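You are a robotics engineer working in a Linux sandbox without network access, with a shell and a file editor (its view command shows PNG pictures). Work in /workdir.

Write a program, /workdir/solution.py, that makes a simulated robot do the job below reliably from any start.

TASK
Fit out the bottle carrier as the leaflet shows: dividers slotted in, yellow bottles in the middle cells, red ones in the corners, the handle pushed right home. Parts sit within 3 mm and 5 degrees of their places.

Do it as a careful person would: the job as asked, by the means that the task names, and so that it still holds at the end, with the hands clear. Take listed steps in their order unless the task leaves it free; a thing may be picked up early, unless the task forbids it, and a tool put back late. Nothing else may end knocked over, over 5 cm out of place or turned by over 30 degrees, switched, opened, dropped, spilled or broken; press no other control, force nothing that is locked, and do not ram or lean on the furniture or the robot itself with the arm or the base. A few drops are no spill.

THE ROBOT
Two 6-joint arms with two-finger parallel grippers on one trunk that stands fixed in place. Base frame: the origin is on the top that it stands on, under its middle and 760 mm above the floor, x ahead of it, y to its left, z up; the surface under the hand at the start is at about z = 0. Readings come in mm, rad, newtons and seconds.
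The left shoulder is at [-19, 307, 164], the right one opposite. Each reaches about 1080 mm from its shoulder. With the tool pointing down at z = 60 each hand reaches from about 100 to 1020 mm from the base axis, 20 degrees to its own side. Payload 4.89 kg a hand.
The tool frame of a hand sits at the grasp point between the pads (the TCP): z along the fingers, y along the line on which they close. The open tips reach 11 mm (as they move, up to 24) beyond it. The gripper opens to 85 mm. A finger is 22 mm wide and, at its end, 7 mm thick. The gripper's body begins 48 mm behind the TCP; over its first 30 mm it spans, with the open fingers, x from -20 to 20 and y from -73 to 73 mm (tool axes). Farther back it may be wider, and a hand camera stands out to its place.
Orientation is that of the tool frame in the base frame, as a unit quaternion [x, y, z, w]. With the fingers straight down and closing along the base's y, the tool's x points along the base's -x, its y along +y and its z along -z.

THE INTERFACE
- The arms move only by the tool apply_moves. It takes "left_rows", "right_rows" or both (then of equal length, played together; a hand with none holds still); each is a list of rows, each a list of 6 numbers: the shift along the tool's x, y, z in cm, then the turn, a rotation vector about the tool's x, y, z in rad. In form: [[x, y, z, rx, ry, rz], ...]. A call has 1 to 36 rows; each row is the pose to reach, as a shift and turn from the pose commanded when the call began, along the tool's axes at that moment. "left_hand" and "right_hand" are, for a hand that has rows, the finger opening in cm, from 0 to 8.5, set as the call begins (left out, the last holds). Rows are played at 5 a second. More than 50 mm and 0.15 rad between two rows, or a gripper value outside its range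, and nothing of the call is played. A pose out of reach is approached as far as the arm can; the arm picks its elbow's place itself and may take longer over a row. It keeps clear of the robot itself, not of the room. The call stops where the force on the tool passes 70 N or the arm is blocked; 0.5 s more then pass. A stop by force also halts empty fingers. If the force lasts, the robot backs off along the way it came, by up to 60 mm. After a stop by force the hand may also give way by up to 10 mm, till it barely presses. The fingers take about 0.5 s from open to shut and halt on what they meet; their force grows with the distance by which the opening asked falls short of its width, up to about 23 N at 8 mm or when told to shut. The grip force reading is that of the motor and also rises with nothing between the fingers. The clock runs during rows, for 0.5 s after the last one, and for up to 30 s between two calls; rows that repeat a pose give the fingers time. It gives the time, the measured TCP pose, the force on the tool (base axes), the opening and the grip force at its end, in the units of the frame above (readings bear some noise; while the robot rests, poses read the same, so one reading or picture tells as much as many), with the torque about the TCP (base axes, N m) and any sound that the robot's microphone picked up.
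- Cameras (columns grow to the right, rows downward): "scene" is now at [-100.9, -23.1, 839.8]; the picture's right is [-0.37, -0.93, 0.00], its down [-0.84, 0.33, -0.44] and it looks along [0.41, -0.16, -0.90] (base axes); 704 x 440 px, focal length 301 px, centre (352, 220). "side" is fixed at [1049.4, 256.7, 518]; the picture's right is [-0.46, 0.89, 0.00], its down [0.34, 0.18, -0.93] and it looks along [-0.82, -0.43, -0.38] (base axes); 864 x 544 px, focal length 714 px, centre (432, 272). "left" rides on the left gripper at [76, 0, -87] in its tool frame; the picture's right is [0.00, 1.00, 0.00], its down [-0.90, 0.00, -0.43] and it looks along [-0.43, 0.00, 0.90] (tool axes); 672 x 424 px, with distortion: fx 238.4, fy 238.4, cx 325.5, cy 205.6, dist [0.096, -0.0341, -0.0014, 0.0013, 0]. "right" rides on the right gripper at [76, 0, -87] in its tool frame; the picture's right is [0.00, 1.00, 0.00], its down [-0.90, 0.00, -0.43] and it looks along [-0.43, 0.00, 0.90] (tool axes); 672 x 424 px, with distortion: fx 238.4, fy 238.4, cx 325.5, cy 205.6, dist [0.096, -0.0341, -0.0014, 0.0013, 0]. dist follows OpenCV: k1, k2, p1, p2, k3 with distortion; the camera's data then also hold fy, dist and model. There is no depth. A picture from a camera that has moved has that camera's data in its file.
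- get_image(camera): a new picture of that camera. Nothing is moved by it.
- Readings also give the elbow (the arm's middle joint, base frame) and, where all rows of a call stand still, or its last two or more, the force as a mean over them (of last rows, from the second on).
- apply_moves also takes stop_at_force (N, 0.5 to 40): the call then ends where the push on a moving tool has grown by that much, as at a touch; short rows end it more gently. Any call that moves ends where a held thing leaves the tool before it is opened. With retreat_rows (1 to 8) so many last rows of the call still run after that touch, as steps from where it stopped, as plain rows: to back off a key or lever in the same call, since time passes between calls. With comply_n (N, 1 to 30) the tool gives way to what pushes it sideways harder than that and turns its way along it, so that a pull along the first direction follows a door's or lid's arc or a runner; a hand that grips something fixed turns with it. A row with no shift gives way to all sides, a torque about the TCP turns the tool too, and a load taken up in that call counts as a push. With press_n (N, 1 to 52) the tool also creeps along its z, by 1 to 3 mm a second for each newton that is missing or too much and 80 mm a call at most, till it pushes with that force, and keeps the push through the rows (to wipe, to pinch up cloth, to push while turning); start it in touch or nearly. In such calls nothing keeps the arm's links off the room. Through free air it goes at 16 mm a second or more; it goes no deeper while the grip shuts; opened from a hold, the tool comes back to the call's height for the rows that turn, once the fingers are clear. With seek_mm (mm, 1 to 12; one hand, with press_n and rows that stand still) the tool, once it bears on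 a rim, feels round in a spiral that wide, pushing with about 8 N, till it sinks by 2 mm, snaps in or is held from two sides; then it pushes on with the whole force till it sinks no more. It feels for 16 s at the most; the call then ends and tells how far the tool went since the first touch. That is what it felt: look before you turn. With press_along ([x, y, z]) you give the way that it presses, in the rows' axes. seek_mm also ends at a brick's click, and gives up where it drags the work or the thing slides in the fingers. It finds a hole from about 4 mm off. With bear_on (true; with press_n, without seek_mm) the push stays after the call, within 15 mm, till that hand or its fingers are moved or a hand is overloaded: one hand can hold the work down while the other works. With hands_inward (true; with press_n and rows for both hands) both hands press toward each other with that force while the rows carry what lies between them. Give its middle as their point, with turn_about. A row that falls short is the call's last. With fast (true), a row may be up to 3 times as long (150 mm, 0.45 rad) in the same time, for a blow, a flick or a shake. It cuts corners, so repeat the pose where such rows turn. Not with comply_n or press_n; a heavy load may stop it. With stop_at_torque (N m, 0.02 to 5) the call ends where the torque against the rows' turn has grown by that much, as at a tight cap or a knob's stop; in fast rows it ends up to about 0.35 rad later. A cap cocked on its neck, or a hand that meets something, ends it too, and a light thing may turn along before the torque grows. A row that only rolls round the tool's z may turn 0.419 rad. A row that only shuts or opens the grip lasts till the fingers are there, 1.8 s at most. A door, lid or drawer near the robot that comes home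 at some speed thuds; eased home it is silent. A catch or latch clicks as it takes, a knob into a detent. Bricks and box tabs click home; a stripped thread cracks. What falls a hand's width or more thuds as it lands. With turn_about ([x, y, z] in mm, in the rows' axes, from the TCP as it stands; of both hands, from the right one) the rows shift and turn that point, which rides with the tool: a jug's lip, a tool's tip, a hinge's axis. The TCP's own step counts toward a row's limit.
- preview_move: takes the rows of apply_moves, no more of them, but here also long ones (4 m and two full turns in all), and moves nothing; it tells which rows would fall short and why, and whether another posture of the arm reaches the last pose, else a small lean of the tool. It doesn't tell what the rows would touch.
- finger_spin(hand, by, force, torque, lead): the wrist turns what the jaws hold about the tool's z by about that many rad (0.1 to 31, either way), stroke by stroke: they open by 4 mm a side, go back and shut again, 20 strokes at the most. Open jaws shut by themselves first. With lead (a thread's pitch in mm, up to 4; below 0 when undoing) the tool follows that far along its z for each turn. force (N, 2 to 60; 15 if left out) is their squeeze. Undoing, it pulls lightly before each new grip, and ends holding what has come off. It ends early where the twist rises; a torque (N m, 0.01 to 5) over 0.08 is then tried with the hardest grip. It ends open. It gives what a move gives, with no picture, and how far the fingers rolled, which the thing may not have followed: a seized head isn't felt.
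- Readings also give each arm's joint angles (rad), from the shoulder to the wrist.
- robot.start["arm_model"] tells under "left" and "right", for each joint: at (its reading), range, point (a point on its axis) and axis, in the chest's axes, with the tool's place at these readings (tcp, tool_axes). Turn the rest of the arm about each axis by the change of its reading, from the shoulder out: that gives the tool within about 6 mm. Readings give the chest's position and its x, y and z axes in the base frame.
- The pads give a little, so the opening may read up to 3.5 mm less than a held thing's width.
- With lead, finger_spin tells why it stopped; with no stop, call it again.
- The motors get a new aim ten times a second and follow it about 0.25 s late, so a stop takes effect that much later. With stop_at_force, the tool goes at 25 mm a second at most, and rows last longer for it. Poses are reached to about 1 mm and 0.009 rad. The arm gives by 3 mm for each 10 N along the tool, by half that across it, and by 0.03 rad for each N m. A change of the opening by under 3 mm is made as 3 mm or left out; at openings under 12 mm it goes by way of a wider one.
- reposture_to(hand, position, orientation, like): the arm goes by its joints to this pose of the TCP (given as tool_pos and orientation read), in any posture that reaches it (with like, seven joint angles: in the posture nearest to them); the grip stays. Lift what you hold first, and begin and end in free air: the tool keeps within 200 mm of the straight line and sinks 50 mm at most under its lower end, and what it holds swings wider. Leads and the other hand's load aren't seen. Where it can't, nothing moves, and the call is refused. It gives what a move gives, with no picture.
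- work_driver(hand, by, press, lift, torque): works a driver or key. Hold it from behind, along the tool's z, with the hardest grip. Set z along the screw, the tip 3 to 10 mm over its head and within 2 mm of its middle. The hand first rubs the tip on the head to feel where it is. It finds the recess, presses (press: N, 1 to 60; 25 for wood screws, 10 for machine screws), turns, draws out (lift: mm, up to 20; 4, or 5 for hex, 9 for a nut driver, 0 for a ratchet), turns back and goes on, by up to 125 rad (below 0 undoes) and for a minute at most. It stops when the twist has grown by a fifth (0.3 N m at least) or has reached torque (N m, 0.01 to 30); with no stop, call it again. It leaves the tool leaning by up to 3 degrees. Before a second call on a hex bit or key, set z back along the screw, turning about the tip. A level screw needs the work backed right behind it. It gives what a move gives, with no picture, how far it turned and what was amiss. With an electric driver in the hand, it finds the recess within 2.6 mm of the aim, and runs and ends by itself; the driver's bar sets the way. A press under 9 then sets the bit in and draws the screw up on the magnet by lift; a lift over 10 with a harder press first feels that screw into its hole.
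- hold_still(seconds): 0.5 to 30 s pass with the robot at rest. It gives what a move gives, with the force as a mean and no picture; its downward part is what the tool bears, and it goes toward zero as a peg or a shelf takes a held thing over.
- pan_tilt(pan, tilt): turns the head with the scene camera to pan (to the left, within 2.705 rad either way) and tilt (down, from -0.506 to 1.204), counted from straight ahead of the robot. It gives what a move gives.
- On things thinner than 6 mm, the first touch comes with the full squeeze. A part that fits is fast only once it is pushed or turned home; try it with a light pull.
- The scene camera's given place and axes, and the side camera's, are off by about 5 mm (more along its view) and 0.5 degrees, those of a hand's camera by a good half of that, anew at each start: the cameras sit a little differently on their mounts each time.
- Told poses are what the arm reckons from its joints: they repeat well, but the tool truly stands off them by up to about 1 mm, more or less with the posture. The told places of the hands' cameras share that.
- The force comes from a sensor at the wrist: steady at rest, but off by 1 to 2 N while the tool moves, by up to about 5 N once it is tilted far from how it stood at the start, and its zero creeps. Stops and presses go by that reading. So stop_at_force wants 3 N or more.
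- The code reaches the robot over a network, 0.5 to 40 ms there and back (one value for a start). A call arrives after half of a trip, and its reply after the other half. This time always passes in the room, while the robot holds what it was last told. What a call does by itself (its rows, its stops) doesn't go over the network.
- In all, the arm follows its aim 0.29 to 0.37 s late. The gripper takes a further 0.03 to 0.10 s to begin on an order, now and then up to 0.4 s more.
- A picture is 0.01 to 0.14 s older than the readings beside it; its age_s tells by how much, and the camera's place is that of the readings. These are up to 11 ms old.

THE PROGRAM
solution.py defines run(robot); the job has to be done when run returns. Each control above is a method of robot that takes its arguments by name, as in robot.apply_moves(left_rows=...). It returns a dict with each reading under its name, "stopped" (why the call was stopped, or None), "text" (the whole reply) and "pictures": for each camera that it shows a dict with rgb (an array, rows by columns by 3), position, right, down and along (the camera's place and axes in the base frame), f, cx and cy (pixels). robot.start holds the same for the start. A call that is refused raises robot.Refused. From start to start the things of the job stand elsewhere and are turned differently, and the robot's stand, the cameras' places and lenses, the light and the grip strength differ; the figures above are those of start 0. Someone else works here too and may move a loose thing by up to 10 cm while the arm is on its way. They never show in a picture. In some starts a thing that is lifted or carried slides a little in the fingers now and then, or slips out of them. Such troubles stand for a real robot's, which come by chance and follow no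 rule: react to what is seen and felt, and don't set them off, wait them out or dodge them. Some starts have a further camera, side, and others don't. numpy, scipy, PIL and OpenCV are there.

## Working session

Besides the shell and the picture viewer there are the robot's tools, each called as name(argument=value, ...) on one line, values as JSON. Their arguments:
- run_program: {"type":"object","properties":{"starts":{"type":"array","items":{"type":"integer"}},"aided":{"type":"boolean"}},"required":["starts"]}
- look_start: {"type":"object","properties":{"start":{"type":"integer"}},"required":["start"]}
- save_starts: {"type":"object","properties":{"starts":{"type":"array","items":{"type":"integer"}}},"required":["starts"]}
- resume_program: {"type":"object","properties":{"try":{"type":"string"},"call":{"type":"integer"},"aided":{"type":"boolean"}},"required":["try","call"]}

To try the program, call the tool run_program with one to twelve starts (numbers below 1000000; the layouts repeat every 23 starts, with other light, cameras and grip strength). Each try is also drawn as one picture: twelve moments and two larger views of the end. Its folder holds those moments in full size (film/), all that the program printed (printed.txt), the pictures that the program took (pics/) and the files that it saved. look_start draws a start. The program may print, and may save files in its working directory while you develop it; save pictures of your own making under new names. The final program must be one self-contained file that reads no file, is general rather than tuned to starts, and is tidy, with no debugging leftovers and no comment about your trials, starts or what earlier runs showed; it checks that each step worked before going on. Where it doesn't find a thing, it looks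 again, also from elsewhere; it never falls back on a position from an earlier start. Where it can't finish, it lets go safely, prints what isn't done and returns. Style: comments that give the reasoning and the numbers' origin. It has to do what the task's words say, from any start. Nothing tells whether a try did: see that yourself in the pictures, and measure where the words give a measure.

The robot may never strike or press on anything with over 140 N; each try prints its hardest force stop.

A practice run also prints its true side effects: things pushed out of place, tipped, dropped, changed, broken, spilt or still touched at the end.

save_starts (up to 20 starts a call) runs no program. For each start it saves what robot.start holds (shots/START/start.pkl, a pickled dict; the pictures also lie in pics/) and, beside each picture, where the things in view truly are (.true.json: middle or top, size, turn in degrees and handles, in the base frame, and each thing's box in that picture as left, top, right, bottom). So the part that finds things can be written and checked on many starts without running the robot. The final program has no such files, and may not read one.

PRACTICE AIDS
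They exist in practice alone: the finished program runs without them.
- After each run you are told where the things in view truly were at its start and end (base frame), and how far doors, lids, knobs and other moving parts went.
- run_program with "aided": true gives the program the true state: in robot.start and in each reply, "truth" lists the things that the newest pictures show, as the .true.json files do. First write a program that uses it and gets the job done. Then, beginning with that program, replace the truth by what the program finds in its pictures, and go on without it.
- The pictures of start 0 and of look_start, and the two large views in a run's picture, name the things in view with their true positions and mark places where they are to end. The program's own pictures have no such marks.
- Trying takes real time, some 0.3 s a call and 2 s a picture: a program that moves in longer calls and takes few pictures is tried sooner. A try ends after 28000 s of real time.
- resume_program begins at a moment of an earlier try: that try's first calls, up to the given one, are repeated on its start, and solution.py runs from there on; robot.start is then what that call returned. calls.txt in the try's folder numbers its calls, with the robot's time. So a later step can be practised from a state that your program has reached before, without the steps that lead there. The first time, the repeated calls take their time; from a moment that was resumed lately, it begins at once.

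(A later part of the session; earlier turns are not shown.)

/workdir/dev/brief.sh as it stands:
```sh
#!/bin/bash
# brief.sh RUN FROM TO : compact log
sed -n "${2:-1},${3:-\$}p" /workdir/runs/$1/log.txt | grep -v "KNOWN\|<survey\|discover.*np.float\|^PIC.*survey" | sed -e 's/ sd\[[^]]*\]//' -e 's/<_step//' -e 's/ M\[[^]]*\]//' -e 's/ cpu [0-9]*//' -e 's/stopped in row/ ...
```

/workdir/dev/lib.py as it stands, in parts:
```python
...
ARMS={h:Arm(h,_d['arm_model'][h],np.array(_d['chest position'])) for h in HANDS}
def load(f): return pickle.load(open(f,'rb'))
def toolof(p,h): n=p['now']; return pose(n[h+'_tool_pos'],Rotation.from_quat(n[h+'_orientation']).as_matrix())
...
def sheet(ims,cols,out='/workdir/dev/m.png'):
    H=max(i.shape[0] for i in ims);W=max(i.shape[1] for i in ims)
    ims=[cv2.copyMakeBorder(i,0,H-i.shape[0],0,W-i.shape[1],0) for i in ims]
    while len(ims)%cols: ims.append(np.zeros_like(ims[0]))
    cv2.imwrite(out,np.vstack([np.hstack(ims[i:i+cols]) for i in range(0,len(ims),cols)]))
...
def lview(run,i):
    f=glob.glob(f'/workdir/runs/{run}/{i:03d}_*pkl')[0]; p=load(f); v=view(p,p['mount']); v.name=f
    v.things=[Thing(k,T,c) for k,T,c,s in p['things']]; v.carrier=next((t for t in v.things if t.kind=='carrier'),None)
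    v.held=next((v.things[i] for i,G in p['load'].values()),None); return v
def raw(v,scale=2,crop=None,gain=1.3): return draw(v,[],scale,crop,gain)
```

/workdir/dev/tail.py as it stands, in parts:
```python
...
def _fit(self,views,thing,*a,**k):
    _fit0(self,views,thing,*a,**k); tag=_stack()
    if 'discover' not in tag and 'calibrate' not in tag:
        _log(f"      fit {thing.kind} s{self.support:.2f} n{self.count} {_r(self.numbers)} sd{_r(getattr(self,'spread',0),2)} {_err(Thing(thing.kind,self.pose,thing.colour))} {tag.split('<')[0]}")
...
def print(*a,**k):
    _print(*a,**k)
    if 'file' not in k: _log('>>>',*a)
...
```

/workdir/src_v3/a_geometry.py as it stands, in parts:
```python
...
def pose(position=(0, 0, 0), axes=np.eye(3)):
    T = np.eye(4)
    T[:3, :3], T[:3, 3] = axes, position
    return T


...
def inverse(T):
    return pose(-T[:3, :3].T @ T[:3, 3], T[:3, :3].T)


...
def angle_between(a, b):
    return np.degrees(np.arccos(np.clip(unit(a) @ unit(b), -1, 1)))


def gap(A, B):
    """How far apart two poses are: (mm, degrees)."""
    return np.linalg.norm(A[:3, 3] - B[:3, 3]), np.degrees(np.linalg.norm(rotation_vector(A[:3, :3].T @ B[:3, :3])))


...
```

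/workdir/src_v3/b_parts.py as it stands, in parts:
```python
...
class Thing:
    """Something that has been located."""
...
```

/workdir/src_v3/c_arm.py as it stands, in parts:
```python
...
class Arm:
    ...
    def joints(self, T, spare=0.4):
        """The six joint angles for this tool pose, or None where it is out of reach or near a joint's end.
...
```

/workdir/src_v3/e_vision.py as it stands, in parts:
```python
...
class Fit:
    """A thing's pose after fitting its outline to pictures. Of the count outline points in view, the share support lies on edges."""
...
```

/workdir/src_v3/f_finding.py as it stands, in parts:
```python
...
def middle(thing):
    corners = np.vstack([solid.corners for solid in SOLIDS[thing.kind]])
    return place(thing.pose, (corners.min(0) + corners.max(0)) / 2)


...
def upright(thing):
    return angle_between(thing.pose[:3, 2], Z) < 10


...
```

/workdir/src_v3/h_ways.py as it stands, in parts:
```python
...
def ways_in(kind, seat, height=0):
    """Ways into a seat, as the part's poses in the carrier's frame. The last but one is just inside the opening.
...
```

```bash
cd /workdir/dev && W=175 ./brief.sh 030_start61 | sed -n "/STEP ('handle'/,\$p" | grep -v "f bottle\|discover" | sed -n '/PIC .*sight<arrive/,$p' | awk '/f carrier/{if(++c%2==0)next} /f handle/{if(++d%2==0)next} {print}' | head -95
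```

```text
PIC 078_sight left sight<arrive
   f handle s0.59 n97 [-0.1,-0.1,0.5,0.0,-1.9,-0.1] ERR[-0.4,-0.5,-0.2] tilt 86/88.3 measure_load
   f carrier s0.71 n261 [-1.2,-0.2,-0.3,-0.2] ERR[-1.2,0.2,0.3] tilt 0/0.0 dyaw -0.2 fit
PIC 079_sight left sight<leg<advance
   f handle s0.74 n99 [0.0,0.1,0.0,-0.0,-0.1,0.0] ERR[-0.3,-1.8,-0.5] tilt 86/85.5 measure_load
   f carrier s0.66 n265 [-0.0,0.1,0.1,0.0] ERR[-1.2,0.2,0.4] tilt 0/0.0 dyaw -0.2 fit
  l t635.7 n5 f20.0 p[345.5,-169.3,211.2] F[-0.3,-0.6,-0.1] w15.6 leg<advance 
PIC 080_sight left sight<leg<advance
   f handle s0.70 n100 [0.0,-0.1,0.2,0.0,-0.0,-0.0] ERR[-0.6,-2.6,-0.4] tilt 90/89.9 measure_load
   f carrier s0.64 n280 [0.1,-0.0,-0.1,0.1] ERR[-1.2,0.1,0.3] tilt 0/0.0 dyaw -0.1 fit
  l t637.4 n4 f20.0 p[346.6,-169.2,217.4] F[-0.6,-0.7,-0.9] w15.6 leg<advance 
PIC 081_sight left sight<leg<advance
   f handle s0.70 n99 [-0.0,-0.1,0.1,0.0,-0.1,0.0] ERR[-0.6,-2.5,-0.4] tilt 90/89.8 measure_load
   f carrier s0.65 n282 [-0.0,-0.1,-0.2,0.0] ERR[-1.3,0.2,0.1] tilt 0/0.0 dyaw -0.1 fit
  l t639.0 n4 f20.0 p[348.8,-169.1,214.7] F[-0.5,-0.5,-0.9] w15.6 leg<advance 
PIC 082_sight left sight<leg<advance
   f handle s0.72 n97 [0.0,-0.1,0.1,0.0,0.1,0.0] ERR[-0.9,-2.2,-0.8] tilt 91/90.4 measure_load
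   f carrier s0.66 n282 [-0.3,-0.0,-0.1,0.0] ERR[-1.3,0.5,0.0] tilt 0/0.0 dyaw -0.0 fit
  l t640.7 n4 f20.0 p[343.5,-168.5,215.0] F[-0.4,-1.0,-0.6] w15.6 leg<advance 
PIC 083_sight left sight<leg<advance
   f handle s0.62 n97 [-0.1,0.0,0.1,-0.0,-0.4,0.0] ERR[-1.2,-1.9,-1.2] tilt 90/89.4 measure_load
   f carrier s0.56 n280 [0.2,0.2,0.3,0.0] ERR[-1.1,0.3,0.3] tilt 0/0.0 dyaw 0.0 fit
   f carrier s0.19 n467 [9.1,0.7,0.2,-3.9] ERR[-35.9,-31.3,0.2] tilt 0/0.0 dyaw 86.1 fit
   f carrier s0.29 n215 [-3.9,4.1,0.1,0.1] ERR[40.9,-33.9,0.1] tilt 0/0.0 dyaw 0.1 fit
   f carrier s0.18 n423 [-2.9,0.5,0.3,0.4] ERR[-23.9,-29.5,0.3] tilt 0/0.0 dyaw -89.6 fit
  l t643.1 n4 f20.0 p[345.5,-168.5,209.3] F[-0.5,-1.0,-0.3] w15.6 leg<advance 
PIC 084_sight left sight<leg<advance
   f handle s0.70 n99 [-0.0,0.1,0.1,-0.0,-0.1,0.0] ERR[-1.1,-1.7,-0.8] tilt 91/89.8 measure_load
   f carrier s0.61 n280 [0.2,-0.2,-0.2,-0.0] ERR[-1.3,0.1,0.1] tilt 0/0.0 dyaw -0.0 fit
  l t644.8 n4 f20.0 p[347.3,-168.7,220.9] F[-0.4,-1.0,-0.5] w15.6 leg<advance 
PIC 085_sight left sight<leg<advance
   f handle s0.62 n99 [0.0,0.2,0.1,-0.0,-0.1,0.0] ERR[-1.1,-1.8,-1.1] tilt 91/90.0 measure_load
   f carrier s0.59 n288 [0.1,-0.1,-0.1,0.1] ERR[-1.4,0.0,0.1] tilt 0/0.0 dyaw 0.0 fit
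  l t646.4 n4 f20.0 p[346.5,-168.6,215.1] F[-0.4,-1.1,-0.1] w15.6 leg<advance 
PIC 086_sight left sight<leg<advance
   f handle s0.65 n100 [0.0,-0.1,0.2,0.0,-0.0,-0.0] ERR[-1.1,-1.7,-2.1] tilt 91/90.0 measure_load
   f carrier s0.61 n284 [-0.3,0.1,-0.2,-0.0] ERR[-1.3,0.3,-0.1] tilt 0/0.0 dyaw -0.0 fit
  l t648.0 n4 f20.0 p[345.5,-168.7,215.8] F[-0.1,-0.7,-1.1] w15.6 advance 
>>> The handle: it did not go into its opening. Looking again.
  l t649.9 n6 f p[345.4,-168.4,266.5] F[-0.4,-1.0,-0.9] w15.6 let_go 
  l t680.8 n35 f20.0 p[166.7,156.9,86.8] F[-0.3,-0.8,-0.8] w15.6 travel<carry<set_down 
PIC 087_set_down left set_down<let_go
   f handle s0.74 n100 [0.1,0.0,-0.9,-0.0,0.7,0.0] ERR[0.3,-2.3,-0.3] tilt 91/90.6 measure_load
  l t683.1 n7 f8.0 p[166.9,156.6,71.4] F[0.0,-1.0,-0.5] w15.6 set_down<let_go 
PIC 088_set_down left set_down<let_go
   f handle s0.82 n98 [0.1,-0.1,-0.6,0.0,0.5,-0.0] ERR[-0.6,-1.7,0.9] tilt 90/90.6 measure_load
  l t685.9 n7 f8.0 p[166.8,157.0,46.1] F[-0.6,-0.8,1.3] w15.6 set_down<let_go row 7: TOUCH
  l t687.5 n4 f p[166.8,157.0,46.1] F[-0.2,-0.5,-0.1] w40.5 grip<release<set_down 
  l t690.0 n9 f p[167.4,144.7,104.7] F[-0.5,0.0,-0.6] w40.5 set_down<let_go 
  l t692.6 n10 f p[167.0,144.9,267.8] F[-0.5,-0.5,-0.8] w40.5 rise<set_down<let_go 
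  l t698.9 n18 f p[399.9,286.8,730.1] F[2.2,-0.3,-4.3] w40.5 travel<park<look_down 
  r t709.2 n15 f p[400.3,-286.5,730.3] F[-2.0,-0.2,-0.6] w80.4 travel<park<travel 
   f carrier s0.86 n398 [-8.7,-4.7,-0.1,-0.0] ERR[-6.1,8.9,-0.3] tilt 0/0.0 dyaw -0.1 fit
   f handle s0.72 n473 [-0.1,-0.7,-1.0,-0.2] ERR[-0.7,-1.0,0.1] tilt 90/90.0 fit
   f handle s0.74 n32 [0.0,0.4,0.0,0.1] ERR[-0.3,-1.0,0.1] tilt 90/90.0 fit
   f handle s0.78 n148 [-0.1,-0.7,0.6,-0.1] ERR[-1.4,-1.6,0.2] tilt 90/90.0 fit
   f handle s0.91 n140 [-0.0,0.1,-0.8,0.1] ERR[-0.5,-0.2,0.1] tilt 90/90.0 fit
CHOSE handle [165.0,200.0,31.0] 6.8 ('left',[-13.0,0.0,162.0],'lean',10.0)
  l t721.7 n16 f p[165.6,158.6,268.0] F[-0.3,-0.7,-0.5] w36.5 travel<reach<take 
PIC 094_review left review<reach<take
   f handle s0.88 n154 [-0.1,0.8,-0.2,-0.1] ERR[0.2,-0.7,0.2] tilt 90/90.0 fit
  l t730.1 n10 f8.0 p[166.9,158.5,98.9] F[-0.4,-0.7,0.1] w36.5 reach<take 
PIC 095_review left review<reach<take
   f handle s0.82 n134 [-0.2,0.2,0.1,-0.0] ERR[0.2,-1.0,0.4] tilt 90/90.0 fit
   f handle s0.86 n134 [-0.8,0.2,1.3,-0.0,0.9] ERR[0.2,-2.2,1.0] tilt 90/90.9 fit
  l t734.0 n8 f8.0 p[166.7,158.2,44.1] F[-0.1,-0.4,-0.2] w36.5 reach<take 
  l t735.6 n4 f p[166.7,158.2,44.2] F[-0.1,-0.3,0.4] w15.6 grip<shut<take 
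  l t737.6 n7 f p[166.5,158.6,84.1] F[-0.3,-0.6,-0.9] w15.6 take 
  l t763.4 n29 f20.0 p[345.9,-167.1,212.6] F[-0.2,-0.7,-0.6] w15.6 travel<carry<arrive 
PIC 096_sight left sight<arrive
   f handle s0.68 n93 [-0.1,-0.1,0.4,0.0,-1.1,-0.0] ERR[-0.4,-1.1,-0.5] tilt 90/88.5 measure_load
   f carrier s0.65 n262 [0.2,0.1,0.2,-0.2] ERR[-1.2,0.1,0.0] tilt 0/0.0 dyaw -0.2 fit
  l t772.7 n11 f6 p[275.3,-349.0,212.8] F[-0.5,-0.7,-0.6] w15.6 leg<advance 
PIC 097_sight left sight<leg<advance
   f handle s0.68 n94 [-1.0,-0.3,0.2,0.0,0.5,0.0] ERR[-0.9,-1.6,-0.0] tilt 91/90.6 measure_load
   f carrier s0.72 n57 [-0.4,-0.2,-0.0,0.2] ERR[-1.4,0.5,0.0] tilt 0/0.0 dyaw -0.0 fit
  l t776.3 n8 f6 p[225.0,-348.8,212.5] F[0.1,-1.1,-0.6] w15.6 leg<advance 
PIC 098_sight left sight<leg<advance
   f handle s0.65 n93 [-0.7,-0.1,0.1,0.0,0.5,-0.0] ERR[-1.2,-1.3,0.7] tilt 90/90.2 measure_load
   f carrier s0.74 n49 [-0.3,-0.1,-0.1,0.1] ERR[-1.4,0.4,-0.0] tilt 0/0.0 dyaw -0.1 fit
  l t779.3 n7 f6 p[225.3,-313.8,212.7] F[0.0,-1.4,-0.8] w15.6 leg<advance 
PIC 099_sight left sight<leg<advance
   f handle s0.66 n96 [-0.3,0.2,0.3,-0.0,0.1,-0.0] ERR[-0.7,-2.1,-0.6] tilt 90/89.9 measure_load
   f carrier s0.72 n113 [-0.3,-0.2,0.4,0.3] ERR[-1.4,0.4,0.4] tilt 0/0.0 dyaw 0.1 fit
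  l t785.6 n9 f6 p[225.7,-196.7,212.7] F[-0.8,-1.4,-0.3] w15.6 leg<advance 
PIC 100_sight left sight<leg<advance
   f handle s0.64 n88 [-0.2,-0.1,0.2,0.0,-0.2,-0.0] ERR[-0.4,-1.8,-0.6] tilt 90/89.9 measure_load
   f carrier s0.69 n165 [-0.2,0.1,-0.2,-0.0] ERR[-1.2,0.5,0.2] tilt 0/0.0 dyaw -0.0 fit
  l t787.5 n4 f p[225.7,-196.7,212.7] F[-0.5,-1.2,-0.5] w40.5 grip<release 
  l t789.3 n6 f p[225.6,-196.5,268.4] F[-0.5,-1.1,-0.6] w40.5 rise 
  l t793.2 n16 f p[224.0,-81.2,300.8] F[-0.3,-1.1,0.2] w40.5 travel<push_home<settle 
PIC 101_push_home left push_home<settle
  l t797.0 n16 f p[224.2,-80.1,300.1] F[-0.8,-0.3,-0.4] w40.5 travel<push_home<settle 
PIC 102_push_home left push_home<settle
   f carrier s0.72 n382 [0.8,0.8,-0.6,0.0] ERR[-0.5,-0.3,-0.4] tilt 0/0.0 dyaw 0.0 fit
```

```bash
cd /workdir/dev && W=175 ./brief.sh 030_start61 | sed -n "/STEP ('handle'/,\$p" | grep -v "f bottle\|discover\|f carrier" | head -22; python - <<'EOF'
from lib import *
v=lview('030_start61',80); p=v.p
i,G=p['load']['left']; T=toolof(p,'left'); C=v.carrier.pose
arm=ARMS['left']; print(arm.joints(T),arm.range.T)
for way in ways_in('handle',None)[:1]:
    print([W[:3,3] for W in way])
held=T@inverse(G); print(inverse(C)@held)
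for way in ways_in('handle',None):
    print(gap(C@way[0],held),[ (arm.joints(C@W@G,spare=s) is not None) for W in way[:3] for s in (0,0.4,.7,1)], arm.joints(C@way[1]@G,spare=0))
EOF
```

```text
=== STEP ('handle',None) [-117.0,0.0,199.0]
CHOSE handle [166.0,199.0,31.0] 7.1 ('left',[-17.0,0.0,163.0],'lean',10.0)
  l t592.0 n8 f p[166.0,156.9,267.8] F[-0.3,-0.9,-0.6] w36.5 travel<reach<take 
PIC 076_review left review<reach<take
   f handle s0.89 n154 [-0.1,0.1,-0.2,-0.0] ERR[-0.1,-0.2,-0.1] tilt 90/90.0 fit
   f handle s0.88 n154 [-0.1,0.1,-0.4,-0.0] ERR[-0.1,0.0,-0.1] tilt 90/90.0 fit
   f handle s0.89 n152 [-0.9,0.1,-0.2,-0.0,0.4] ERR[-0.1,-0.2,0.7] tilt 90/90.4 fit
  l t600.3 n10 f8.0 p[166.7,157.8,102.8] F[-0.1,-0.4,0.4] w36.5 reach<take 
PIC 077_review left review<reach<take
   f handle s0.82 n138 [-0.2,0.4,0.1,0.0] ERR[0.2,-0.3,0.0] tilt 90/90.0 fit
   f handle s0.81 n138 [-0.1,0.4,1.0,0.0] ERR[0.2,-1.2,-0.1] tilt 90/90.0 fit
   f handle s0.85 n136 [-0.6,0.4,1.5,0.0,0.7] ERR[0.2,-1.7,0.5] tilt 90/90.7 fit
  l t604.1 n8 f8.0 p[166.7,156.9,47.7] F[-0.1,-0.5,0.2] w36.5 reach<take 
  l t606.0 n4 f p[166.6,156.9,47.6] F[-0.7,-0.4,0.3] w15.6 grip<shut<take 
  l t608.0 n7 f p[166.9,157.0,88.0] F[-0.6,-0.5,-0.9] w15.6 take 
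  l t633.7 n29 f20.0 p[346.3,-170.1,216.1] F[-0.2,-0.4,-0.6] w15.6 travel<carry<arrive 
PIC 078_sight left sight<arrive
   f handle s0.59 n97 [-0.1,-0.1,0.5,0.0,-1.9,-0.1] ERR[-0.4,-0.5,-0.2] tilt 86/88.3 measure_load
   f handle s0.72 n99 [-0.7,-0.1,-1.3,0.0,-4.5,-0.0] ERR[-0.4,-1.8,-0.4] tilt 86/85.6 measure_load
PIC 079_sight left sight<leg<advance
   f handle s0.74 n99 [0.0,0.1,0.0,-0.0,-0.1,0.0] ERR[-0.3,-1.8,-0.5] tilt 86/85.5 measure_load
   f handle s0.73 n98 [0.4,0.1,-0.0,-0.0,-0.3,0.0] ERR[-0.3,-1.5,-0.5] tilt 86/85.3 measure_load
[ 0.93  0.56  1.14  1.42  1.62 -0.66] [[-2.97 -1.66  0.03 -1.15 -2.97 -3.05]
 [ 2.97  1.95  2.86  4.76  2.97  3.05]]
[array([-60., 120., 199.]), array([121.,  50., 199.]), array([121.,   0., 199.]), array([ 86.,   0., 199.]), array([-31.,   0., 199.])]
[[  0.     0.     1.   -59.45]
 [ -0.14   0.99  -0.   120.51]
 [ -0.99  -0.14   0.   195.07]
 [  0.     0.     0.     1.  ]]
(np.float64(3.9993984080700717), np.float64(7.837181284122221)) [True, True, True, True, True, True, False, False, True, True, True, True] [ 1.16  1.06  0.25  1.07  1.67 -0.4 ]
(np.float64(3.9993984080700717), np.float64(15.834502312183668)) [True, True, True, True, True, True, True, True, True, True, True, True] [ 1.2   0.99  0.41  1.2   1.79 -0.33]
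(np.float64(3.9993984080700717), np.float64(0.3332982964789937)) [True, True, True, True, False, False, False, False, True, True, True, False] None
(np.float64(3.9993984080700717), np.float64(23.83361586446357)) [True, True, True, True, True, True, True, True, True, True, True, True] [ 1.24  0.94  0.52  1.3   1.91 -0.27]
(np.float64(3.9993984080700717), np.float64(8.17315702779938)) [True, True, True, True, False, False, False, False, False, False, False, False] None
(np.float64(3.9993984080700717), np.float64(33.83309159180948)) [True, True, True, True, True, True, True, True, True, True, True, True] [ 1.29  0.91  0.63  1.4   2.07 -0.19]
(np.float64(3.9993984080700717), np.float64(18.170357077462363)) [True, True, True, True, False, False, False, False, False, False, False, False] None
```

```bash
cd /workdir/dev && cat > t_car.py <<'EOF'
from lib import *
for run in sys.argv[1:]:
    last=None
    for f in sorted(glob.glob(f'/workdir/runs/{run}/[0-9]*.pkl')):
        p=load(f); ts=p['truth'] or []
        c=next((t for t in ts if t['name']=='bottle carrier'),None) 
        l=next((t for t in ts if t['name']=='long divider' and t['centre'][2]<47),None)
        c=c or l
        if c:
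            now=np.array([*c['centre'][:2],c['yaw']%180])
            if last is not None and np.abs(now-last).max()>0.9: print(run,os.path.basename(f),last,'->',now)
            last=now
EOF
python t_car.py 030_start{56,57,59,61,62,63,64,66}; W=175 ./brief.sh 030_start59 | sed -n "/slipped/,\$p" | grep -v "f bottle\|discover\|f carrier\|f handle" | head -50;  W=200 ./brief.sh 030_start59 | grep -B8 "slipped" | grep -v "f bottle"
```

```text
030_start59 031_look_down.pkl [ 225. -117.   90.] -> [ 224. -117.   90.]
030_start59 032_survey.pkl [ 224. -117.   90.] -> [ 225. -117.   90.]
030_start59 038_look_down.pkl [ 225. -117.   90.] -> [ 224. -117.   90.]
030_start59 039_survey.pkl [ 224. -117.   90.] -> [ 225. -117.   90.]
030_start59 051_review.pkl [ 225. -117.   90.] -> [ 223. -113.   91.]
030_start59 057_review.pkl [ 223. -113.   91.] -> [ 223. -114.   91.]
030_start59 058_review.pkl [ 223. -114.   91.] -> [ 223. -113.   91.]
030_start59 113_look_down.pkl [ 223. -113.   91.] -> [ 224. -113.   91.]
030_start59 114_survey.pkl [ 224. -113.   91.] -> [ 223. -113.   91.]
030_start59 121_survey.pkl [ 223. -113.   91.] -> [ 224. -113.   91.]
030_start59 122_survey.pkl [ 224. -113.   91.] -> [ 223. -113.   91.]
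030_start59 125_survey.pkl [ 223. -113.   91.] -> [ 224. -113.   91.]
030_start59 126_push_home.pkl [ 224. -113.   91.] -> [ 223. -113.   91.]
030_start59 131_sight.pkl [ 223. -113.   91.] -> [ 224. -110.   92.]
030_start59 132_sight.pkl [ 224. -110.   92.] -> [ 223. -109.   91.]
030_start59 133_sight.pkl [ 223. -109.   91.] -> [223. -97.  91.]
030_start61 024_review.pkl [224. -66.  90.] -> [225. -66.  90.]
030_start64 017_sight.pkl [225. -17.  90.] -> [225. -16.  90.]
030_start64 161_sight.pkl [225. -16.  90.] -> [224. -14.  89.]
030_start64 162_sight.pkl [224. -14.  89.] -> [225. -14.  89.]
030_start64 163_shows.pkl [225. -14.  89.] -> [225. -10.  90.]
030_start66 162_sight.pkl [ 225. -117.   90.] -> [ 225. -110.   90.]
>>> The short divider: it slipped from the fingers. Looking again.
  l t254.6 n4 f p[364.5,107.4,152.1] F[-0.7,0.3,-1.3] w14.9 grip<let_go 
  l t256.9 n8 f p[364.2,107.5,267.6] F[-0.5,-0.5,-0.9] w14.9 rise<let_go 
  l t262.6 n15 f p[400.5,285.8,729.7] F[1.1,0.9,0.5] w14.9 travel<park<look_down 
  r t273.0 n15 f p[400.8,-285.6,730.2] F[-0.6,1.2,1.3] w85.1 travel<park<travel 
   f short s0.21 n612 [-4.7,-0.2,0.1,-1.1] ERR[-130.8,-7.7,26.1] tilt 66/0.0 dyaw 79.9 fit
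   f short s0.24 n77 [-0.1,0.2,-0.0,-0.1] ERR[-131.0,-7.8,26.1] tilt 66/0.0 dyaw 79.8 fit
   f short s0.00 n0 [0.0,0.0,0.0,0.0] sd0.0 ERR[-130.8,-7.7,26.1] tilt 66/0.0 dyaw 79.9 fit
   f short s0.19 n185 [0.4,1.3,0.1,-0.2] ERR[-132.1,-7.2,26.2] tilt 66/0.0 dyaw 79.7 fit
   f short s0.24 n164 [0.7,-0.5,-0.0,-0.1] ERR[-130.3,-7.0,26.1] tilt 66/0.0 dyaw 79.8 fit
   f short s0.30 n185 [-0.2,-0.3,0.0,0.1] ERR[-130.5,-7.9,26.1] tilt 66/0.0 dyaw 80.0 fit
   f short s0.19 n611 [-7.7,0.5,0.0,1.6] ERR[-129.9,29.3,26.0] tilt 66/0.0 dyaw 79.6 fit
   f short s0.29 n78 [0.0,0.2,0.0,0.2] ERR[-130.1,29.3,26.0] tilt 66/0.0 dyaw 79.8 fit
   f short s0.00 n0 [0.0,0.0,0.0,0.0] sd0.0 ERR[-129.9,29.3,26.0] tilt 66/0.0 dyaw 79.6 fit
   f short s0.18 n185 [-0.0,1.6,0.1,-0.1] ERR[-131.5,29.3,26.1] tilt 66/0.0 dyaw 79.5 fit
   f short s0.27 n163 [-0.6,-0.3,-0.0,0.1] ERR[-129.6,28.7,26.0] tilt 66/0.0 dyaw 79.7 fit
   f short s0.20 n185 [-0.7,-0.0,-0.0,0.3] ERR[-129.9,28.6,26.0] tilt 66/0.0 dyaw 79.9 fit
   f short s0.19 n622 [1.0,0.2,0.0,1.1] ERR[-131.2,-18.0,26.0] tilt 66/0.0 dyaw 79.1 fit
   f short s0.30 n67 [-0.6,0.2,-0.1,-0.1] ERR[-131.4,-18.5,25.9] tilt 66/0.0 dyaw 79.1 fit
   f short s0.00 n0 [0.0,0.0,0.0,0.0] sd0.0 ERR[-131.2,-18.0,26.0] tilt 66/0.0 dyaw 79.1 fit
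   f short s0.18 n185 [-0.0,1.2,0.1,0.6] ERR[-132.3,-18.0,26.1] tilt 66/0.0 dyaw 79.7 fit
   f short s0.24 n184 [-1.0,-0.6,-0.0,0.4] ERR[-130.6,-19.0,26.0] tilt 66/0.0 dyaw 79.5 fit
   f short s0.29 n185 [0.8,0.5,-0.0,0.0] ERR[-131.6,-17.2,26.0] tilt 66/0.0 dyaw 79.1 fit
   f short s0.18 n546 [-9.4,0.5,0.0,0.6] ERR[-34.3,33.5,26.0] tilt 66/0.0 dyaw 3.6 fit
   f short s0.15 n137 [-0.1,-0.2,-0.0,0.1] ERR[-34.4,33.3,26.0] tilt 66/0.0 dyaw 3.7 fit
   f short s0.08 n15 [-0.4,0.2,0.0,-0.2] ERR[-34.7,33.7,26.1] tilt 66/0.0 dyaw 3.4 fit
   f short s0.11 n163 [-0.0,0.3,0.0,0.2] ERR[-34.3,33.8,26.1] tilt 66/0.0 dyaw 3.8 fit
   f short s0.15 n47 [-0.3,-0.2,-0.0,-0.2] ERR[-34.5,33.3,26.0] tilt 66/0.0 dyaw 3.3 fit
   f short s0.31 n180 [-0.3,0.8,-0.0,-1.2] ERR[-34.7,34.2,26.0] tilt 66/0.0 dyaw 2.4 fit
   f short s0.25 n578 [-5.3,3.4,0.2,-4.8] ERR[-132.1,-50.5,26.2] tilt 66/0.0 dyaw 79.2 fit
   f short s0.37 n45 [0.0,-0.1,-0.0,0.1] ERR[-132.1,-50.5,26.1] tilt 66/0.0 dyaw 79.3 fit
   f short s0.00 n0 [0.0,0.0,0.0,0.0] sd0.0 ERR[-132.1,-50.5,26.2] tilt 66/0.0 dyaw 79.2 fit
   f short s0.20 n164 [0.9,1.1,0.0,0.8] ERR[-133.2,-49.6,26.2] tilt 66/0.0 dyaw 79.9 fit
   f short s0.19 n184 [0.1,-0.2,-0.0,-0.5] ERR[-132.0,-50.4,26.1] tilt 66/0.0 dyaw 78.7 fit
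   f short s0.41 n185 [-0.6,-0.4,0.0,-0.2] ERR[-131.7,-51.1,26.2] tilt 66/0.0 dyaw 79.0 fit
   f short s0.20 n604 [-4.5,-0.4,-0.3,0.1] ERR[-136.6,-1.5,11.7] tilt 66/0.0 dyaw 81.1 fit
   f short s0.29 n70 [-0.6,0.3,-0.1,0.0] ERR[-136.9,-2.2,11.7] tilt 66/0.0 dyaw 81.1 fit
   f short s0.00 n0 [0.0,0.0,0.0,0.0] sd0.0 ERR[-136.6,-1.5,11.7] tilt 66/0.0 dyaw 81.1 fit
   f short s0.20 n185 [0.5,1.4,0.1,-1.2] ERR[-138.0,-1.0,11.8] tilt 66/0.0 dyaw 79.8 fit
   f short s0.27 n164 [-0.9,-1.0,-0.0,-1.0] ERR[-135.6,-2.4,11.7] tilt 66/0.0 dyaw 80.1 fit
   f short s0.32 n185 [0.7,0.7,-0.0,-0.4] ERR[-137.3,-0.9,11.7] tilt 66/0.0 dyaw 80.6 fit
   f short s0.15 n618 [-0.9,0.1,-0.0,0.7] ERR[-135.1,44.1,12.0] tilt 66/0.0 dyaw 78.7 fit
   f short s0.26 n81 [0.2,0.2,0.0,0.1] ERR[-135.4,44.3,12.0] tilt 66/0.0 dyaw 78.9 fit
   f short s0.00 n0 [0.0,0.0,0.0,0.0] sd0.0 ERR[-135.1,44.1,12.0] tilt 66/0.0 dyaw 78.7 fit
   f short s0.20 n185 [1.4,1.9,0.2,0.7] ERR[-136.9,45.6,12.1] tilt 66/0.0 dyaw 79.4 fit
   f short s0.29 n166 [0.3,-0.7,-0.0,0.8] ERR[-134.5,44.4,11.9] tilt 66/0.0 dyaw 79.5 fit
   f short s0.16 n185 [-0.3,0.9,-0.1,0.5] ERR[-136.0,43.8,11.9] tilt 66/0.0 dyaw 79.3 fit
   f short s0.17 n590 [0.6,0.3,0.2,1.0] ERR[-137.3,-22.4,12.2] tilt 66/0.0 dyaw 79.0 fit
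   f short s0.33 n53 [-0.0,0.3,0.0,0.5] ERR[-137.5,-22.4,12.2] tilt 66/0.0 dyaw 79.5 fit
   f short s0.00 n0 [0.0,0.0,0.0,0.0] sd0.0 ERR[-137.3,-22.4,12.2] tilt 66/0.0 dyaw 79.0 fit
   f handle s0.79 n154 [0.0,-0.0,0.2,0.0] ERR[-0.9,-0.8,0.2] tilt 90/90.0 fit
   f handle s0.83 n154 [-0.7,0.2,1.2,0.5,1.4] ERR[-0.6,-1.8,1.0] tilt 90/91.4 fit
   f short s0.88 n46 [0.2,-0.0,-0.2,-0.0] ERR[-1.1,-0.5,1.2] tilt 0/0.0 dyaw -0.1 fit
   f short s0.88 n46 [0.2,0.0,-0.2,-0.0] ERR[-1.1,-0.5,1.2] tilt 0/0.0 dyaw -0.1 fit
  l t244.9 n8 f8.0 p[291.5,167.8,112.3] F[-0.5,0.1,-1.0] w34.6 reach<take 
  l t246.5 n4 f p[291.5,167.8,112.3] F[-0.4,0.2,-0.7] w5.9 grip<shut<take 
  l t248.6 n7 f p[291.1,168.0,151.6] F[-0.1,-0.1,-1.8] w5.9 take 
  l t253.0 n20 f20.0 p[364.4,107.4,152.1] F[-0.6,0.1,-1.3] w0.0 travel<carry<arrive row 5: the held thing left the tool; the commanded pose is now the measured one
>>> The short divider: it slipped from the fingers. Looking again.
```

```bash
cd /workdir/dev && sed -i "s/if 'discover' not in tag and 'calibrate' not in tag:/if 'discover' not in tag and 'calibrate' not in tag and 'verify' not in tag:/" tail.py && cat > lg.sh <<'EOF'
#!/bin/bash
# lg.sh RUN FROM_PATTERN N : compact log without survey fits
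W=${W:-175} /workdir/dev/brief.sh $1 | sed -n "/$2/,\$p" | awk '/look_down/{s=1} /CHOSE|STEP|>>>|push_home|shows|press/{s=0} {if(!(s&&/^   f /))print}' | grep -v "discover" | grep -v "${X:-f bottle}" | head -${3:-60}
EOF
chmod +x lg.sh; X="f bottle\|f handle\|f carrier" ./lg.sh 030_start59 slipped 75
```

```text
>>> The short divider: it slipped from the fingers. Looking again.
  l t254.6 n4 f p[364.5,107.4,152.1] F[-0.7,0.3,-1.3] w14.9 grip<let_go 
  l t256.9 n8 f p[364.2,107.5,267.6] F[-0.5,-0.5,-0.9] w14.9 rise<let_go 
  l t262.6 n15 f p[400.5,285.8,729.7] F[1.1,0.9,0.5] w14.9 travel<park<look_down 
  r t273.0 n15 f p[400.8,-285.6,730.2] F[-0.6,1.2,1.3] w85.1 travel<park<travel 
CHOSE short [330.0,146.0,25.0] 10.5 ('left',[-6.0,-21.0,65.0],'lean',45.0)
  l t292.6 n27 f p[321.7,161.3,268.3] F[1.4,0.2,0.5] w60.1 travel<reach<take 
PIC 036_review left review<reach<take
   f short s0.25 n145 [0.3,-0.0,0.3,-0.2] ERR[-0.7,3.1,-8.5] tilt 66/84.2 dyaw -0.3 fit
   f short s0.64 n138 [0.6,-0.1,-3.8,-0.1] ERR[0.2,-0.8,-8.8] tilt 66/84.2 dyaw -0.3 fit
   f short s0.72 n141 [0.6,-4.3,-3.8,2.2,-0.2,1.0] ERR[0.3,-1.2,-4.6] tilt 66/82.0 dyaw -0.1 fit
  l t300.9 n10 f8.0 p[323.2,157.6,103.7] F[1.1,0.4,0.7] w60.1 reach<take<turn_over 
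PIC 037_review left review<reach<take
   f short s0.27 n84 [0.4,-0.2,1.7,-0.4] ERR[0.3,0.9,-8.4] tilt 66/84.2 dyaw 0.0 fit
   f short s0.38 n90 [1.1,0.0,2.8,0.4] ERR[0.9,2.1,-8.5] tilt 66/84.2 dyaw -0.7 fit
   f short s0.56 n120 [4.1,-1.0,2.7,8.6,0.2,1.2] ERR[3.9,2.3,-7.5] tilt 66/75.6 dyaw -0.3 fit
   f short s0.23 n163 [0.5,-1.5,0.0,-1.1] ERR[42.5,19.5,26.0] tilt 66/0.0 dyaw 79.9 fit
   f short s0.18 n168 [-2.1,-7.1,0.1,-1.1] ERR[48.1,-1.1,26.1] tilt 66/0.0 dyaw 79.9 fit
   f short s0.14 n164 [-0.4,-6.3,0.1,-1.2] ERR[47.3,-43.4,26.1] tilt 66/0.0 dyaw 79.8 fit
   f short s0.12 n133 [0.4,-2.4,-0.0,-3.0] ERR[15.9,30.8,26.0] tilt 66/0.0 dyaw 0.0 fit
   f short s0.19 n101 [1.3,-3.4,0.0,-0.5] ERR[-15.1,25.9,26.0] tilt 66/0.0 dyaw -0.5 fit
   f short s0.19 n168 [4.3,-6.1,0.1,1.9] ERR[55.3,-5.0,12.1] tilt 66/0.0 dyaw 79.9 fit
   f short s0.24 n163 [-0.9,-0.9,0.1,-1.1] ERR[49.9,26.1,12.1] tilt 66/0.0 dyaw 79.9 fit
   f short s0.15 n134 [-0.9,-1.8,-0.0,-0.5] ERR[12.4,33.1,12.0] tilt 66/0.0 dyaw -0.5 fit
   f short s0.20 n113 [1.8,2.9,0.1,-0.6] ERR[-7.7,36.2,12.1] tilt 66/0.0 dyaw -0.6 fit
   f short s0.14 n164 [5.6,-5.4,0.1,-1.1] ERR[54.4,-47.4,12.1] tilt 66/0.0 dyaw 79.9 fit
   f short s0.34 n154 [0.6,0.0,0.0,1.0] ERR[36.4,103.0,-31.0] tilt 66/90.0 dyaw -10.0 fit
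   f short s0.32 n171 [-1.0,1.8,-0.5,-1.4,0.3,-1.1] ERR[38.0,103.5,-32.8] tilt 66/91.4 dyaw -9.3 fit
   f short s0.32 n165 [-0.6,-0.1,-0.7,1.1] ERR[49.7,-57.6,-30.9] tilt 66/90.0 dyaw 79.9 fit
   f short s0.38 n152 [2.1,-5.6,2.4,-0.9,0.8,-0.6] ERR[46.6,-54.9,-25.4] tilt 66/90.9 dyaw 80.2 fit
   f short s0.37 n141 [-0.6,0.0,-0.0,1.1] ERR[36.4,103.0,-31.0] tilt 66/90.0 dyaw -10.1 fit
   f short s0.34 n158 [1.1,1.8,0.4,1.6,0.2,1.3] ERR[38.1,103.4,-32.8] tilt 66/88.4 dyaw -9.2 fit
   f short s0.31 n162 [-1.4,-0.1,0.8,1.0] ERR[49.8,-57.6,-30.9] tilt 66/90.0 dyaw 80.0 fit
   f short s0.37 n151 [-5.2,-6.3,-2.5,0.1,1.3,-0.5] ERR[46.5,-53.8,-24.7] tilt 66/89.9 dyaw 79.7 fit
   f short s0.30 n168 [-0.8,0.0,0.4,1.0] ERR[52.6,86.2,-31.0] tilt 66/90.0 dyaw 80.0 fit
   f short s0.33 n168 [-0.2,-1.6,1.8,-1.5,2.1,2.3] ERR[51.2,86.8,-29.4] tilt 66/91.5 dyaw 78.8 fit
   f short s0.42 n118 [1.2,0.1,0.2,1.1] ERR[42.8,-49.8,-17.1] tilt 66/90.0 dyaw 79.9 fit
   f short s0.38 n150 [-2.4,5.5,-2.3,-0.6,0.7,-0.9] ERR[45.3,-53.4,-22.5] tilt 66/90.6 dyaw 80.3 fit
   f short s0.40 n91 [-0.8,-0.2,-0.0,0.7] ERR[1.0,4.3,-16.8] tilt 66/90.0 dyaw -0.7 fit
   f short s0.59 n98 [-0.8,-1.3,-0.6,4.0,0.6,-2.5] ERR[1.1,3.8,-15.7] tilt 66/86.0 dyaw -0.7 fit
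   f short s0.42 n105 [-0.0,-0.4,-0.9,1.0] ERR[2.1,4.5,-16.6] tilt 66/90.0 dyaw -1.0 fit
   f short s0.49 n104 [-0.0,-3.0,-0.1,-3.8,0.4,-0.3] ERR[2.2,3.6,-14.0] tilt 66/93.8 dyaw -0.4 fit
   f short s0.37 n139 [-0.0,0.0,-1.5,1.0] ERR[29.0,93.5,-17.0] tilt 66/90.0 dyaw -10.0 fit
   f short s0.38 n139 [1.1,1.6,-0.7,0.6,0.7,0.5] ERR[30.1,94.3,-18.6] tilt 66/89.4 dyaw -9.7 fit
   f short s0.33 n152 [0.0,-0.0,1.5,1.0] ERR[29.0,93.5,-17.0] tilt 66/90.0 dyaw -10.0 fit
   f short s0.33 n152 [-0.8,1.2,1.0,-0.6,0.7,-0.5] ERR[29.8,94.0,-18.2] tilt 66/90.6 dyaw -9.7 fit
  l t307.6 n9 f8.0 p[327.9,156.8,60.5] F[0.9,-0.4,1.6] w60.1 reach<take<turn_over row 9: TOUCH
  l t308.9 n8 f5 p[327.8,156.5,60.1] F[0.7,0.3,1.6] w60.1 reach<take<turn_over row 4: TOUCH
  l t310.9 n4 f p[327.5,159.0,68.5] F[-1.3,13.6,27.8] w27.7 grip<shut<take 
>>> The short divider: the fingers did not close on it. Looking again.
  l t314.0 n4 f p[327.9,161.0,73.0] F[0.6,0.4,0.2] w43.2 grip<let_go 
  l t316.9 n11 f p[331.9,157.0,258.7] F[0.7,0.6,-0.2] w43.2 rise<let_go 
  l t325.2 n28 f p[401.1,283.7,730.2] F[0.3,0.6,0.5] w43.2 travel<park<look_down 
  r t335.6 n15 f p[400.8,-285.8,730.2] F[-0.9,1.6,0.4] w85.1 travel<park<travel 
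CHOSE short [333.0,132.0,26.0] 11.0 ('left',[6.0,-21.0,65.0],'lean',46.0)
  l t351.1 n6 f p[338.5,148.0,267.8] F[-1.0,0.0,-1.6] w60.4 travel<reach<take 
PIC 043_review left review<reach<take
   f short s0.62 n125 [0.1,-0.1,-2.3,-0.2] ERR[-0.3,-0.4,-7.5] tilt 69/83.2 dyaw 0.0 fit
   f short s0.63 n124 [-0.0,-0.1,-2.9,-0.7] ERR[-0.5,-1.0,-7.5] tilt 69/83.2 dyaw 0.5 fit
   f short s0.73 n123 [0.6,-6.4,-2.8,3.4,-0.3,3.5] ERR[0.2,-1.6,-1.3] tilt 69/79.7 dyaw 0.6 fit
  l t359.4 n10 f8.0 p[338.7,145.4,103.4] F[-0.9,-1.1,-2.0] w60.4 reach<take<turn_over 
PIC 044_review left review<reach<take
   f short s0.44 n79 [-0.2,-0.2,1.3,-0.0] ERR[-0.5,0.9,-7.1] tilt 69/83.2 dyaw 0.1 fit
   f short s0.43 n87 [-1.1,0.2,1.6,-0.2] ERR[-1.4,1.2,-7.4] tilt 69/83.2 dyaw 0.2 fit
   f short s0.70 n112 [-1.0,-2.9,1.3,10.2,-0.3,2.5] ERR[-1.3,0.5,-4.5] tilt 69/72.9 dyaw 0.9 fit
  l t363.2 n9 f8.0 p[338.9,142.6,58.7] F[-1.3,-0.8,-2.3] w60.4 reach<take<turn_over 
  l t364.5 n6 f5 p[338.6,142.2,57.2] F[-1.4,-1.8,-1.3] w60.4 reach<take<turn_over row 4: TOUCH
  l t366.1 n4 f p[339.1,141.8,58.4] F[0.6,-1.4,1.6] w54.5 grip<shut<take 
  l t368.2 n7 f p[338.5,142.4,96.6] F[-1.0,-0.8,-3.2] w54.5 take<turn_over<stand_up 
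  l t385.1 n34 f20.0 p[389.3,-28.5,299.5] F[-0.5,1.0,0.7] w54.5 travel<carry<set_down 
  l t393.6 n10 f20.0 p[389.8,-28.5,108.4] F[-1.1,1.5,0.9] w54.5 travel<carry<set_down 
PIC 045_set_down left set_down<turn_over<stand_up
   f short s0.42 n76 [-0.5,0.1,-0.5,0.1,-1.3,-0.1] ERR[-1.0,0.0,1.2] tilt 90/90.1 dyaw 0.9 measure_load
   f short s0.51 n81 [-1.2,0.6,2.9,-0.1,-3.4,-0.1] ERR[1.3,-1.9,-0.1] tilt 90/90.0 dyaw 7.6 measure_load
   f short s0.51 n81 [-1.2,0.6,2.9,-0.1,-3.6,-0.1] ERR[1.3,-1.8,-0.1] tilt 90/90.0 dyaw 7.6 measure_load
```

```bash
cd /workdir/dev && cat > t_tilt.py <<'EOF'
from lib import *
def tr(v):
    ts=[t for t in v.p['truth'] if t['name']=='short divider' and t['tilt']>10]; return ts[0]
for ids in ([36],[37],[43],[44],[32,33,34,35],[39,40,41,42]):
    V=[lview('030_start59',i) for i in ids]; v=V[0]; t=tr(V[-1])
    ref=lview('030_start59',36 if ids[0]<38 else 43)
    p=[x for x in ref.things if x.kind=='short' and not upright(x)][0]; oth=[x for x in ref.things if x is not p]
    for H,A in ((10,12),(12,20),(15,25)):
      th=Thing('short',p.pose); out=[]; t0=time.time()
      for k in range(4):
        vertical = np.arange(3) == np.argmax(np.abs(th.pose[2, :3]))
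        ranges = np.r_[np.where(vertical, H, 8), np.where(vertical, 2 + 8 / 3, A)]
        f=Fit(V,th,oth,ranges,pose(middle(th),th.pose[:3,:3])); th=Thing('short',f.pose)
        out.append(f"s{f.support:.2f} tilt{angle_between(f.pose[:3,2],Z):.0f} e{np.round(middle(th)-t['centre'],0)}")
      print(ids,H,A,t['tilt'],*out,round(time.time()-t0,1))
EOF
python t_tilt.py; python - <<'EOF'
import sys; sys.path.insert(0,'/workdir/dev')
from lib import *
sheet([raw(lview('030_start59',i),1.2) for i in (33,34,36,37)],2)
EOF
```

```text
[36] 10 12 66 s0.72 tilt82 e[ 0. -1. -5.] s0.78 tilt81 e[ 0. -2. -1.] s0.71 tilt69 e[-0. -0.  2.] s0.74 tilt68 e[-0. -0.  3.] 0.6
[36] 12 20 66 s0.73 tilt68 e[-0.  0.  1.] s0.77 tilt67 e[-0. -0.  3.] s0.73 tilt67 e[-0. -0.  3.] s0.73 tilt67 e[-0. -0.  3.] 0.4
[36] 15 25 66 s0.74 tilt68 e[-0.  0.  2.] s0.75 tilt67 e[-0. -0.  3.] s0.73 tilt67 e[-0. -0.  3.] s0.73 tilt67 e[-0. -0.  3.] 0.5
[37] 10 12 66 s0.56 tilt76 e[ 4.  2. -8.] s0.56 tilt74 e[  1.   3. -10.] s0.52 tilt71 e[ 1.  2. -7.] s0.55 tilt68 e[ 1.  2. -6.] 0.4
[37] 12 20 66 s0.53 tilt70 e[ 1.  2. -7.] s0.55 tilt68 e[ 1.  2. -6.] s0.53 tilt67 e[ 1.  2. -6.] s0.56 tilt67 e[ 1.  2. -6.] 0.4
[37] 15 25 66 s0.55 tilt67 e[ 1.  2. -6.] s0.57 tilt66 e[ 1.  2. -6.] s0.58 tilt66 e[ 1.  2. -6.] s0.58 tilt67 e[ 1.  2. -6.] 0.4
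[43] 10 12 69 s0.73 tilt80 e[ 0. -2. -1.] s0.79 tilt78 e[ 0. -2.  2.] s0.81 tilt76 e[ 0. -2.  3.] s0.83 tilt74 e[ 0. -2.  3.] 0.4
[43] 12 20 69 s0.85 tilt74 e[ 0. -1.  1.] s0.89 tilt71 e[ 0. -1.  2.] s0.88 tilt71 e[-0. -1.  3.] s0.89 tilt71 e[-0. -1.  3.] 0.3
[43] 15 25 69 s0.84 tilt73 e[-0. -1.  1.] s0.88 tilt71 e[-0. -1.  3.] s0.89 tilt71 e[-0. -1.  3.] s0.87 tilt71 e[-0. -1.  3.] 0.3
[44] 10 12 69 s0.70 tilt76 e[-2.  2. -9.] s0.70 tilt74 e[-2.  1. -8.] s0.70 tilt74 e[-2.  1. -8.] s0.69 tilt73 e[-2.  1. -8.] 0.4
[44] 12 20 69 s0.70 tilt74 e[-2.  1. -8.] s0.71 tilt73 e[-2.  1. -8.] s0.70 tilt73 e[-1.  1. -7.] s0.69 tilt72 e[-1.  1. -7.] 0.4
[44] 15 25 69 s0.77 tilt70 e[-1. -0. -2.] s0.77 tilt69 e[-1. -0. -1.] s0.77 tilt69 e[-1. -0. -1.] s0.77 tilt69 e[-1. -0. -1.] 0.4
[32, 33, 34, 35] 10 12 66 s0.81 tilt68 e[-1.  0.  2.] s0.81 tilt68 e[-1. -0.  2.] s0.81 tilt68 e[-1. -0.  2.] s0.81 tilt68 e[-1. -0.  2.] 1.7
[32, 33, 34, 35] 12 20 66 s0.81 tilt68 e[-1. -0.  2.] s0.82 tilt68 e[-1. -0.  2.] s0.81 tilt68 e[-1. -0.  2.] s0.82 tilt68 e[-1. -0.  2.] 2.4
[32, 33, 34, 35] 15 25 66 s0.82 tilt68 e[-1. -0.  2.] s0.81 tilt68 e[-1. -0.  2.] s0.81 tilt68 e[-1. -0.  2.] s0.82 tilt68 e[-1. -0.  2.] 1.7
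[39, 40, 41, 42] 10 12 69 s0.80 tilt71 e[-1. -0.  2.] s0.80 tilt70 e[-1. -0.  2.] s0.80 tilt70 e[-1. -0.  2.] s0.80 tilt70 e[-1. -0.  2.] 1.7
[39, 40, 41, 42] 12 20 69 s0.80 tilt70 e[-1. -0.  2.] s0.80 tilt70 e[-1. -0.  2.] s0.80 tilt70 e[-1. -0.  2.] s0.80 tilt70 e[-1. -0.  2.] 2.1
[39, 40, 41, 42] 15 25 69 s0.80 tilt70 e[-1. -0.  2.] s0.80 tilt70 e[-1. -0.  2.] s0.80 tilt70 e[-1. -0.  2.] s0.80 tilt70 e[-1. -0.  2.] 2.5
```

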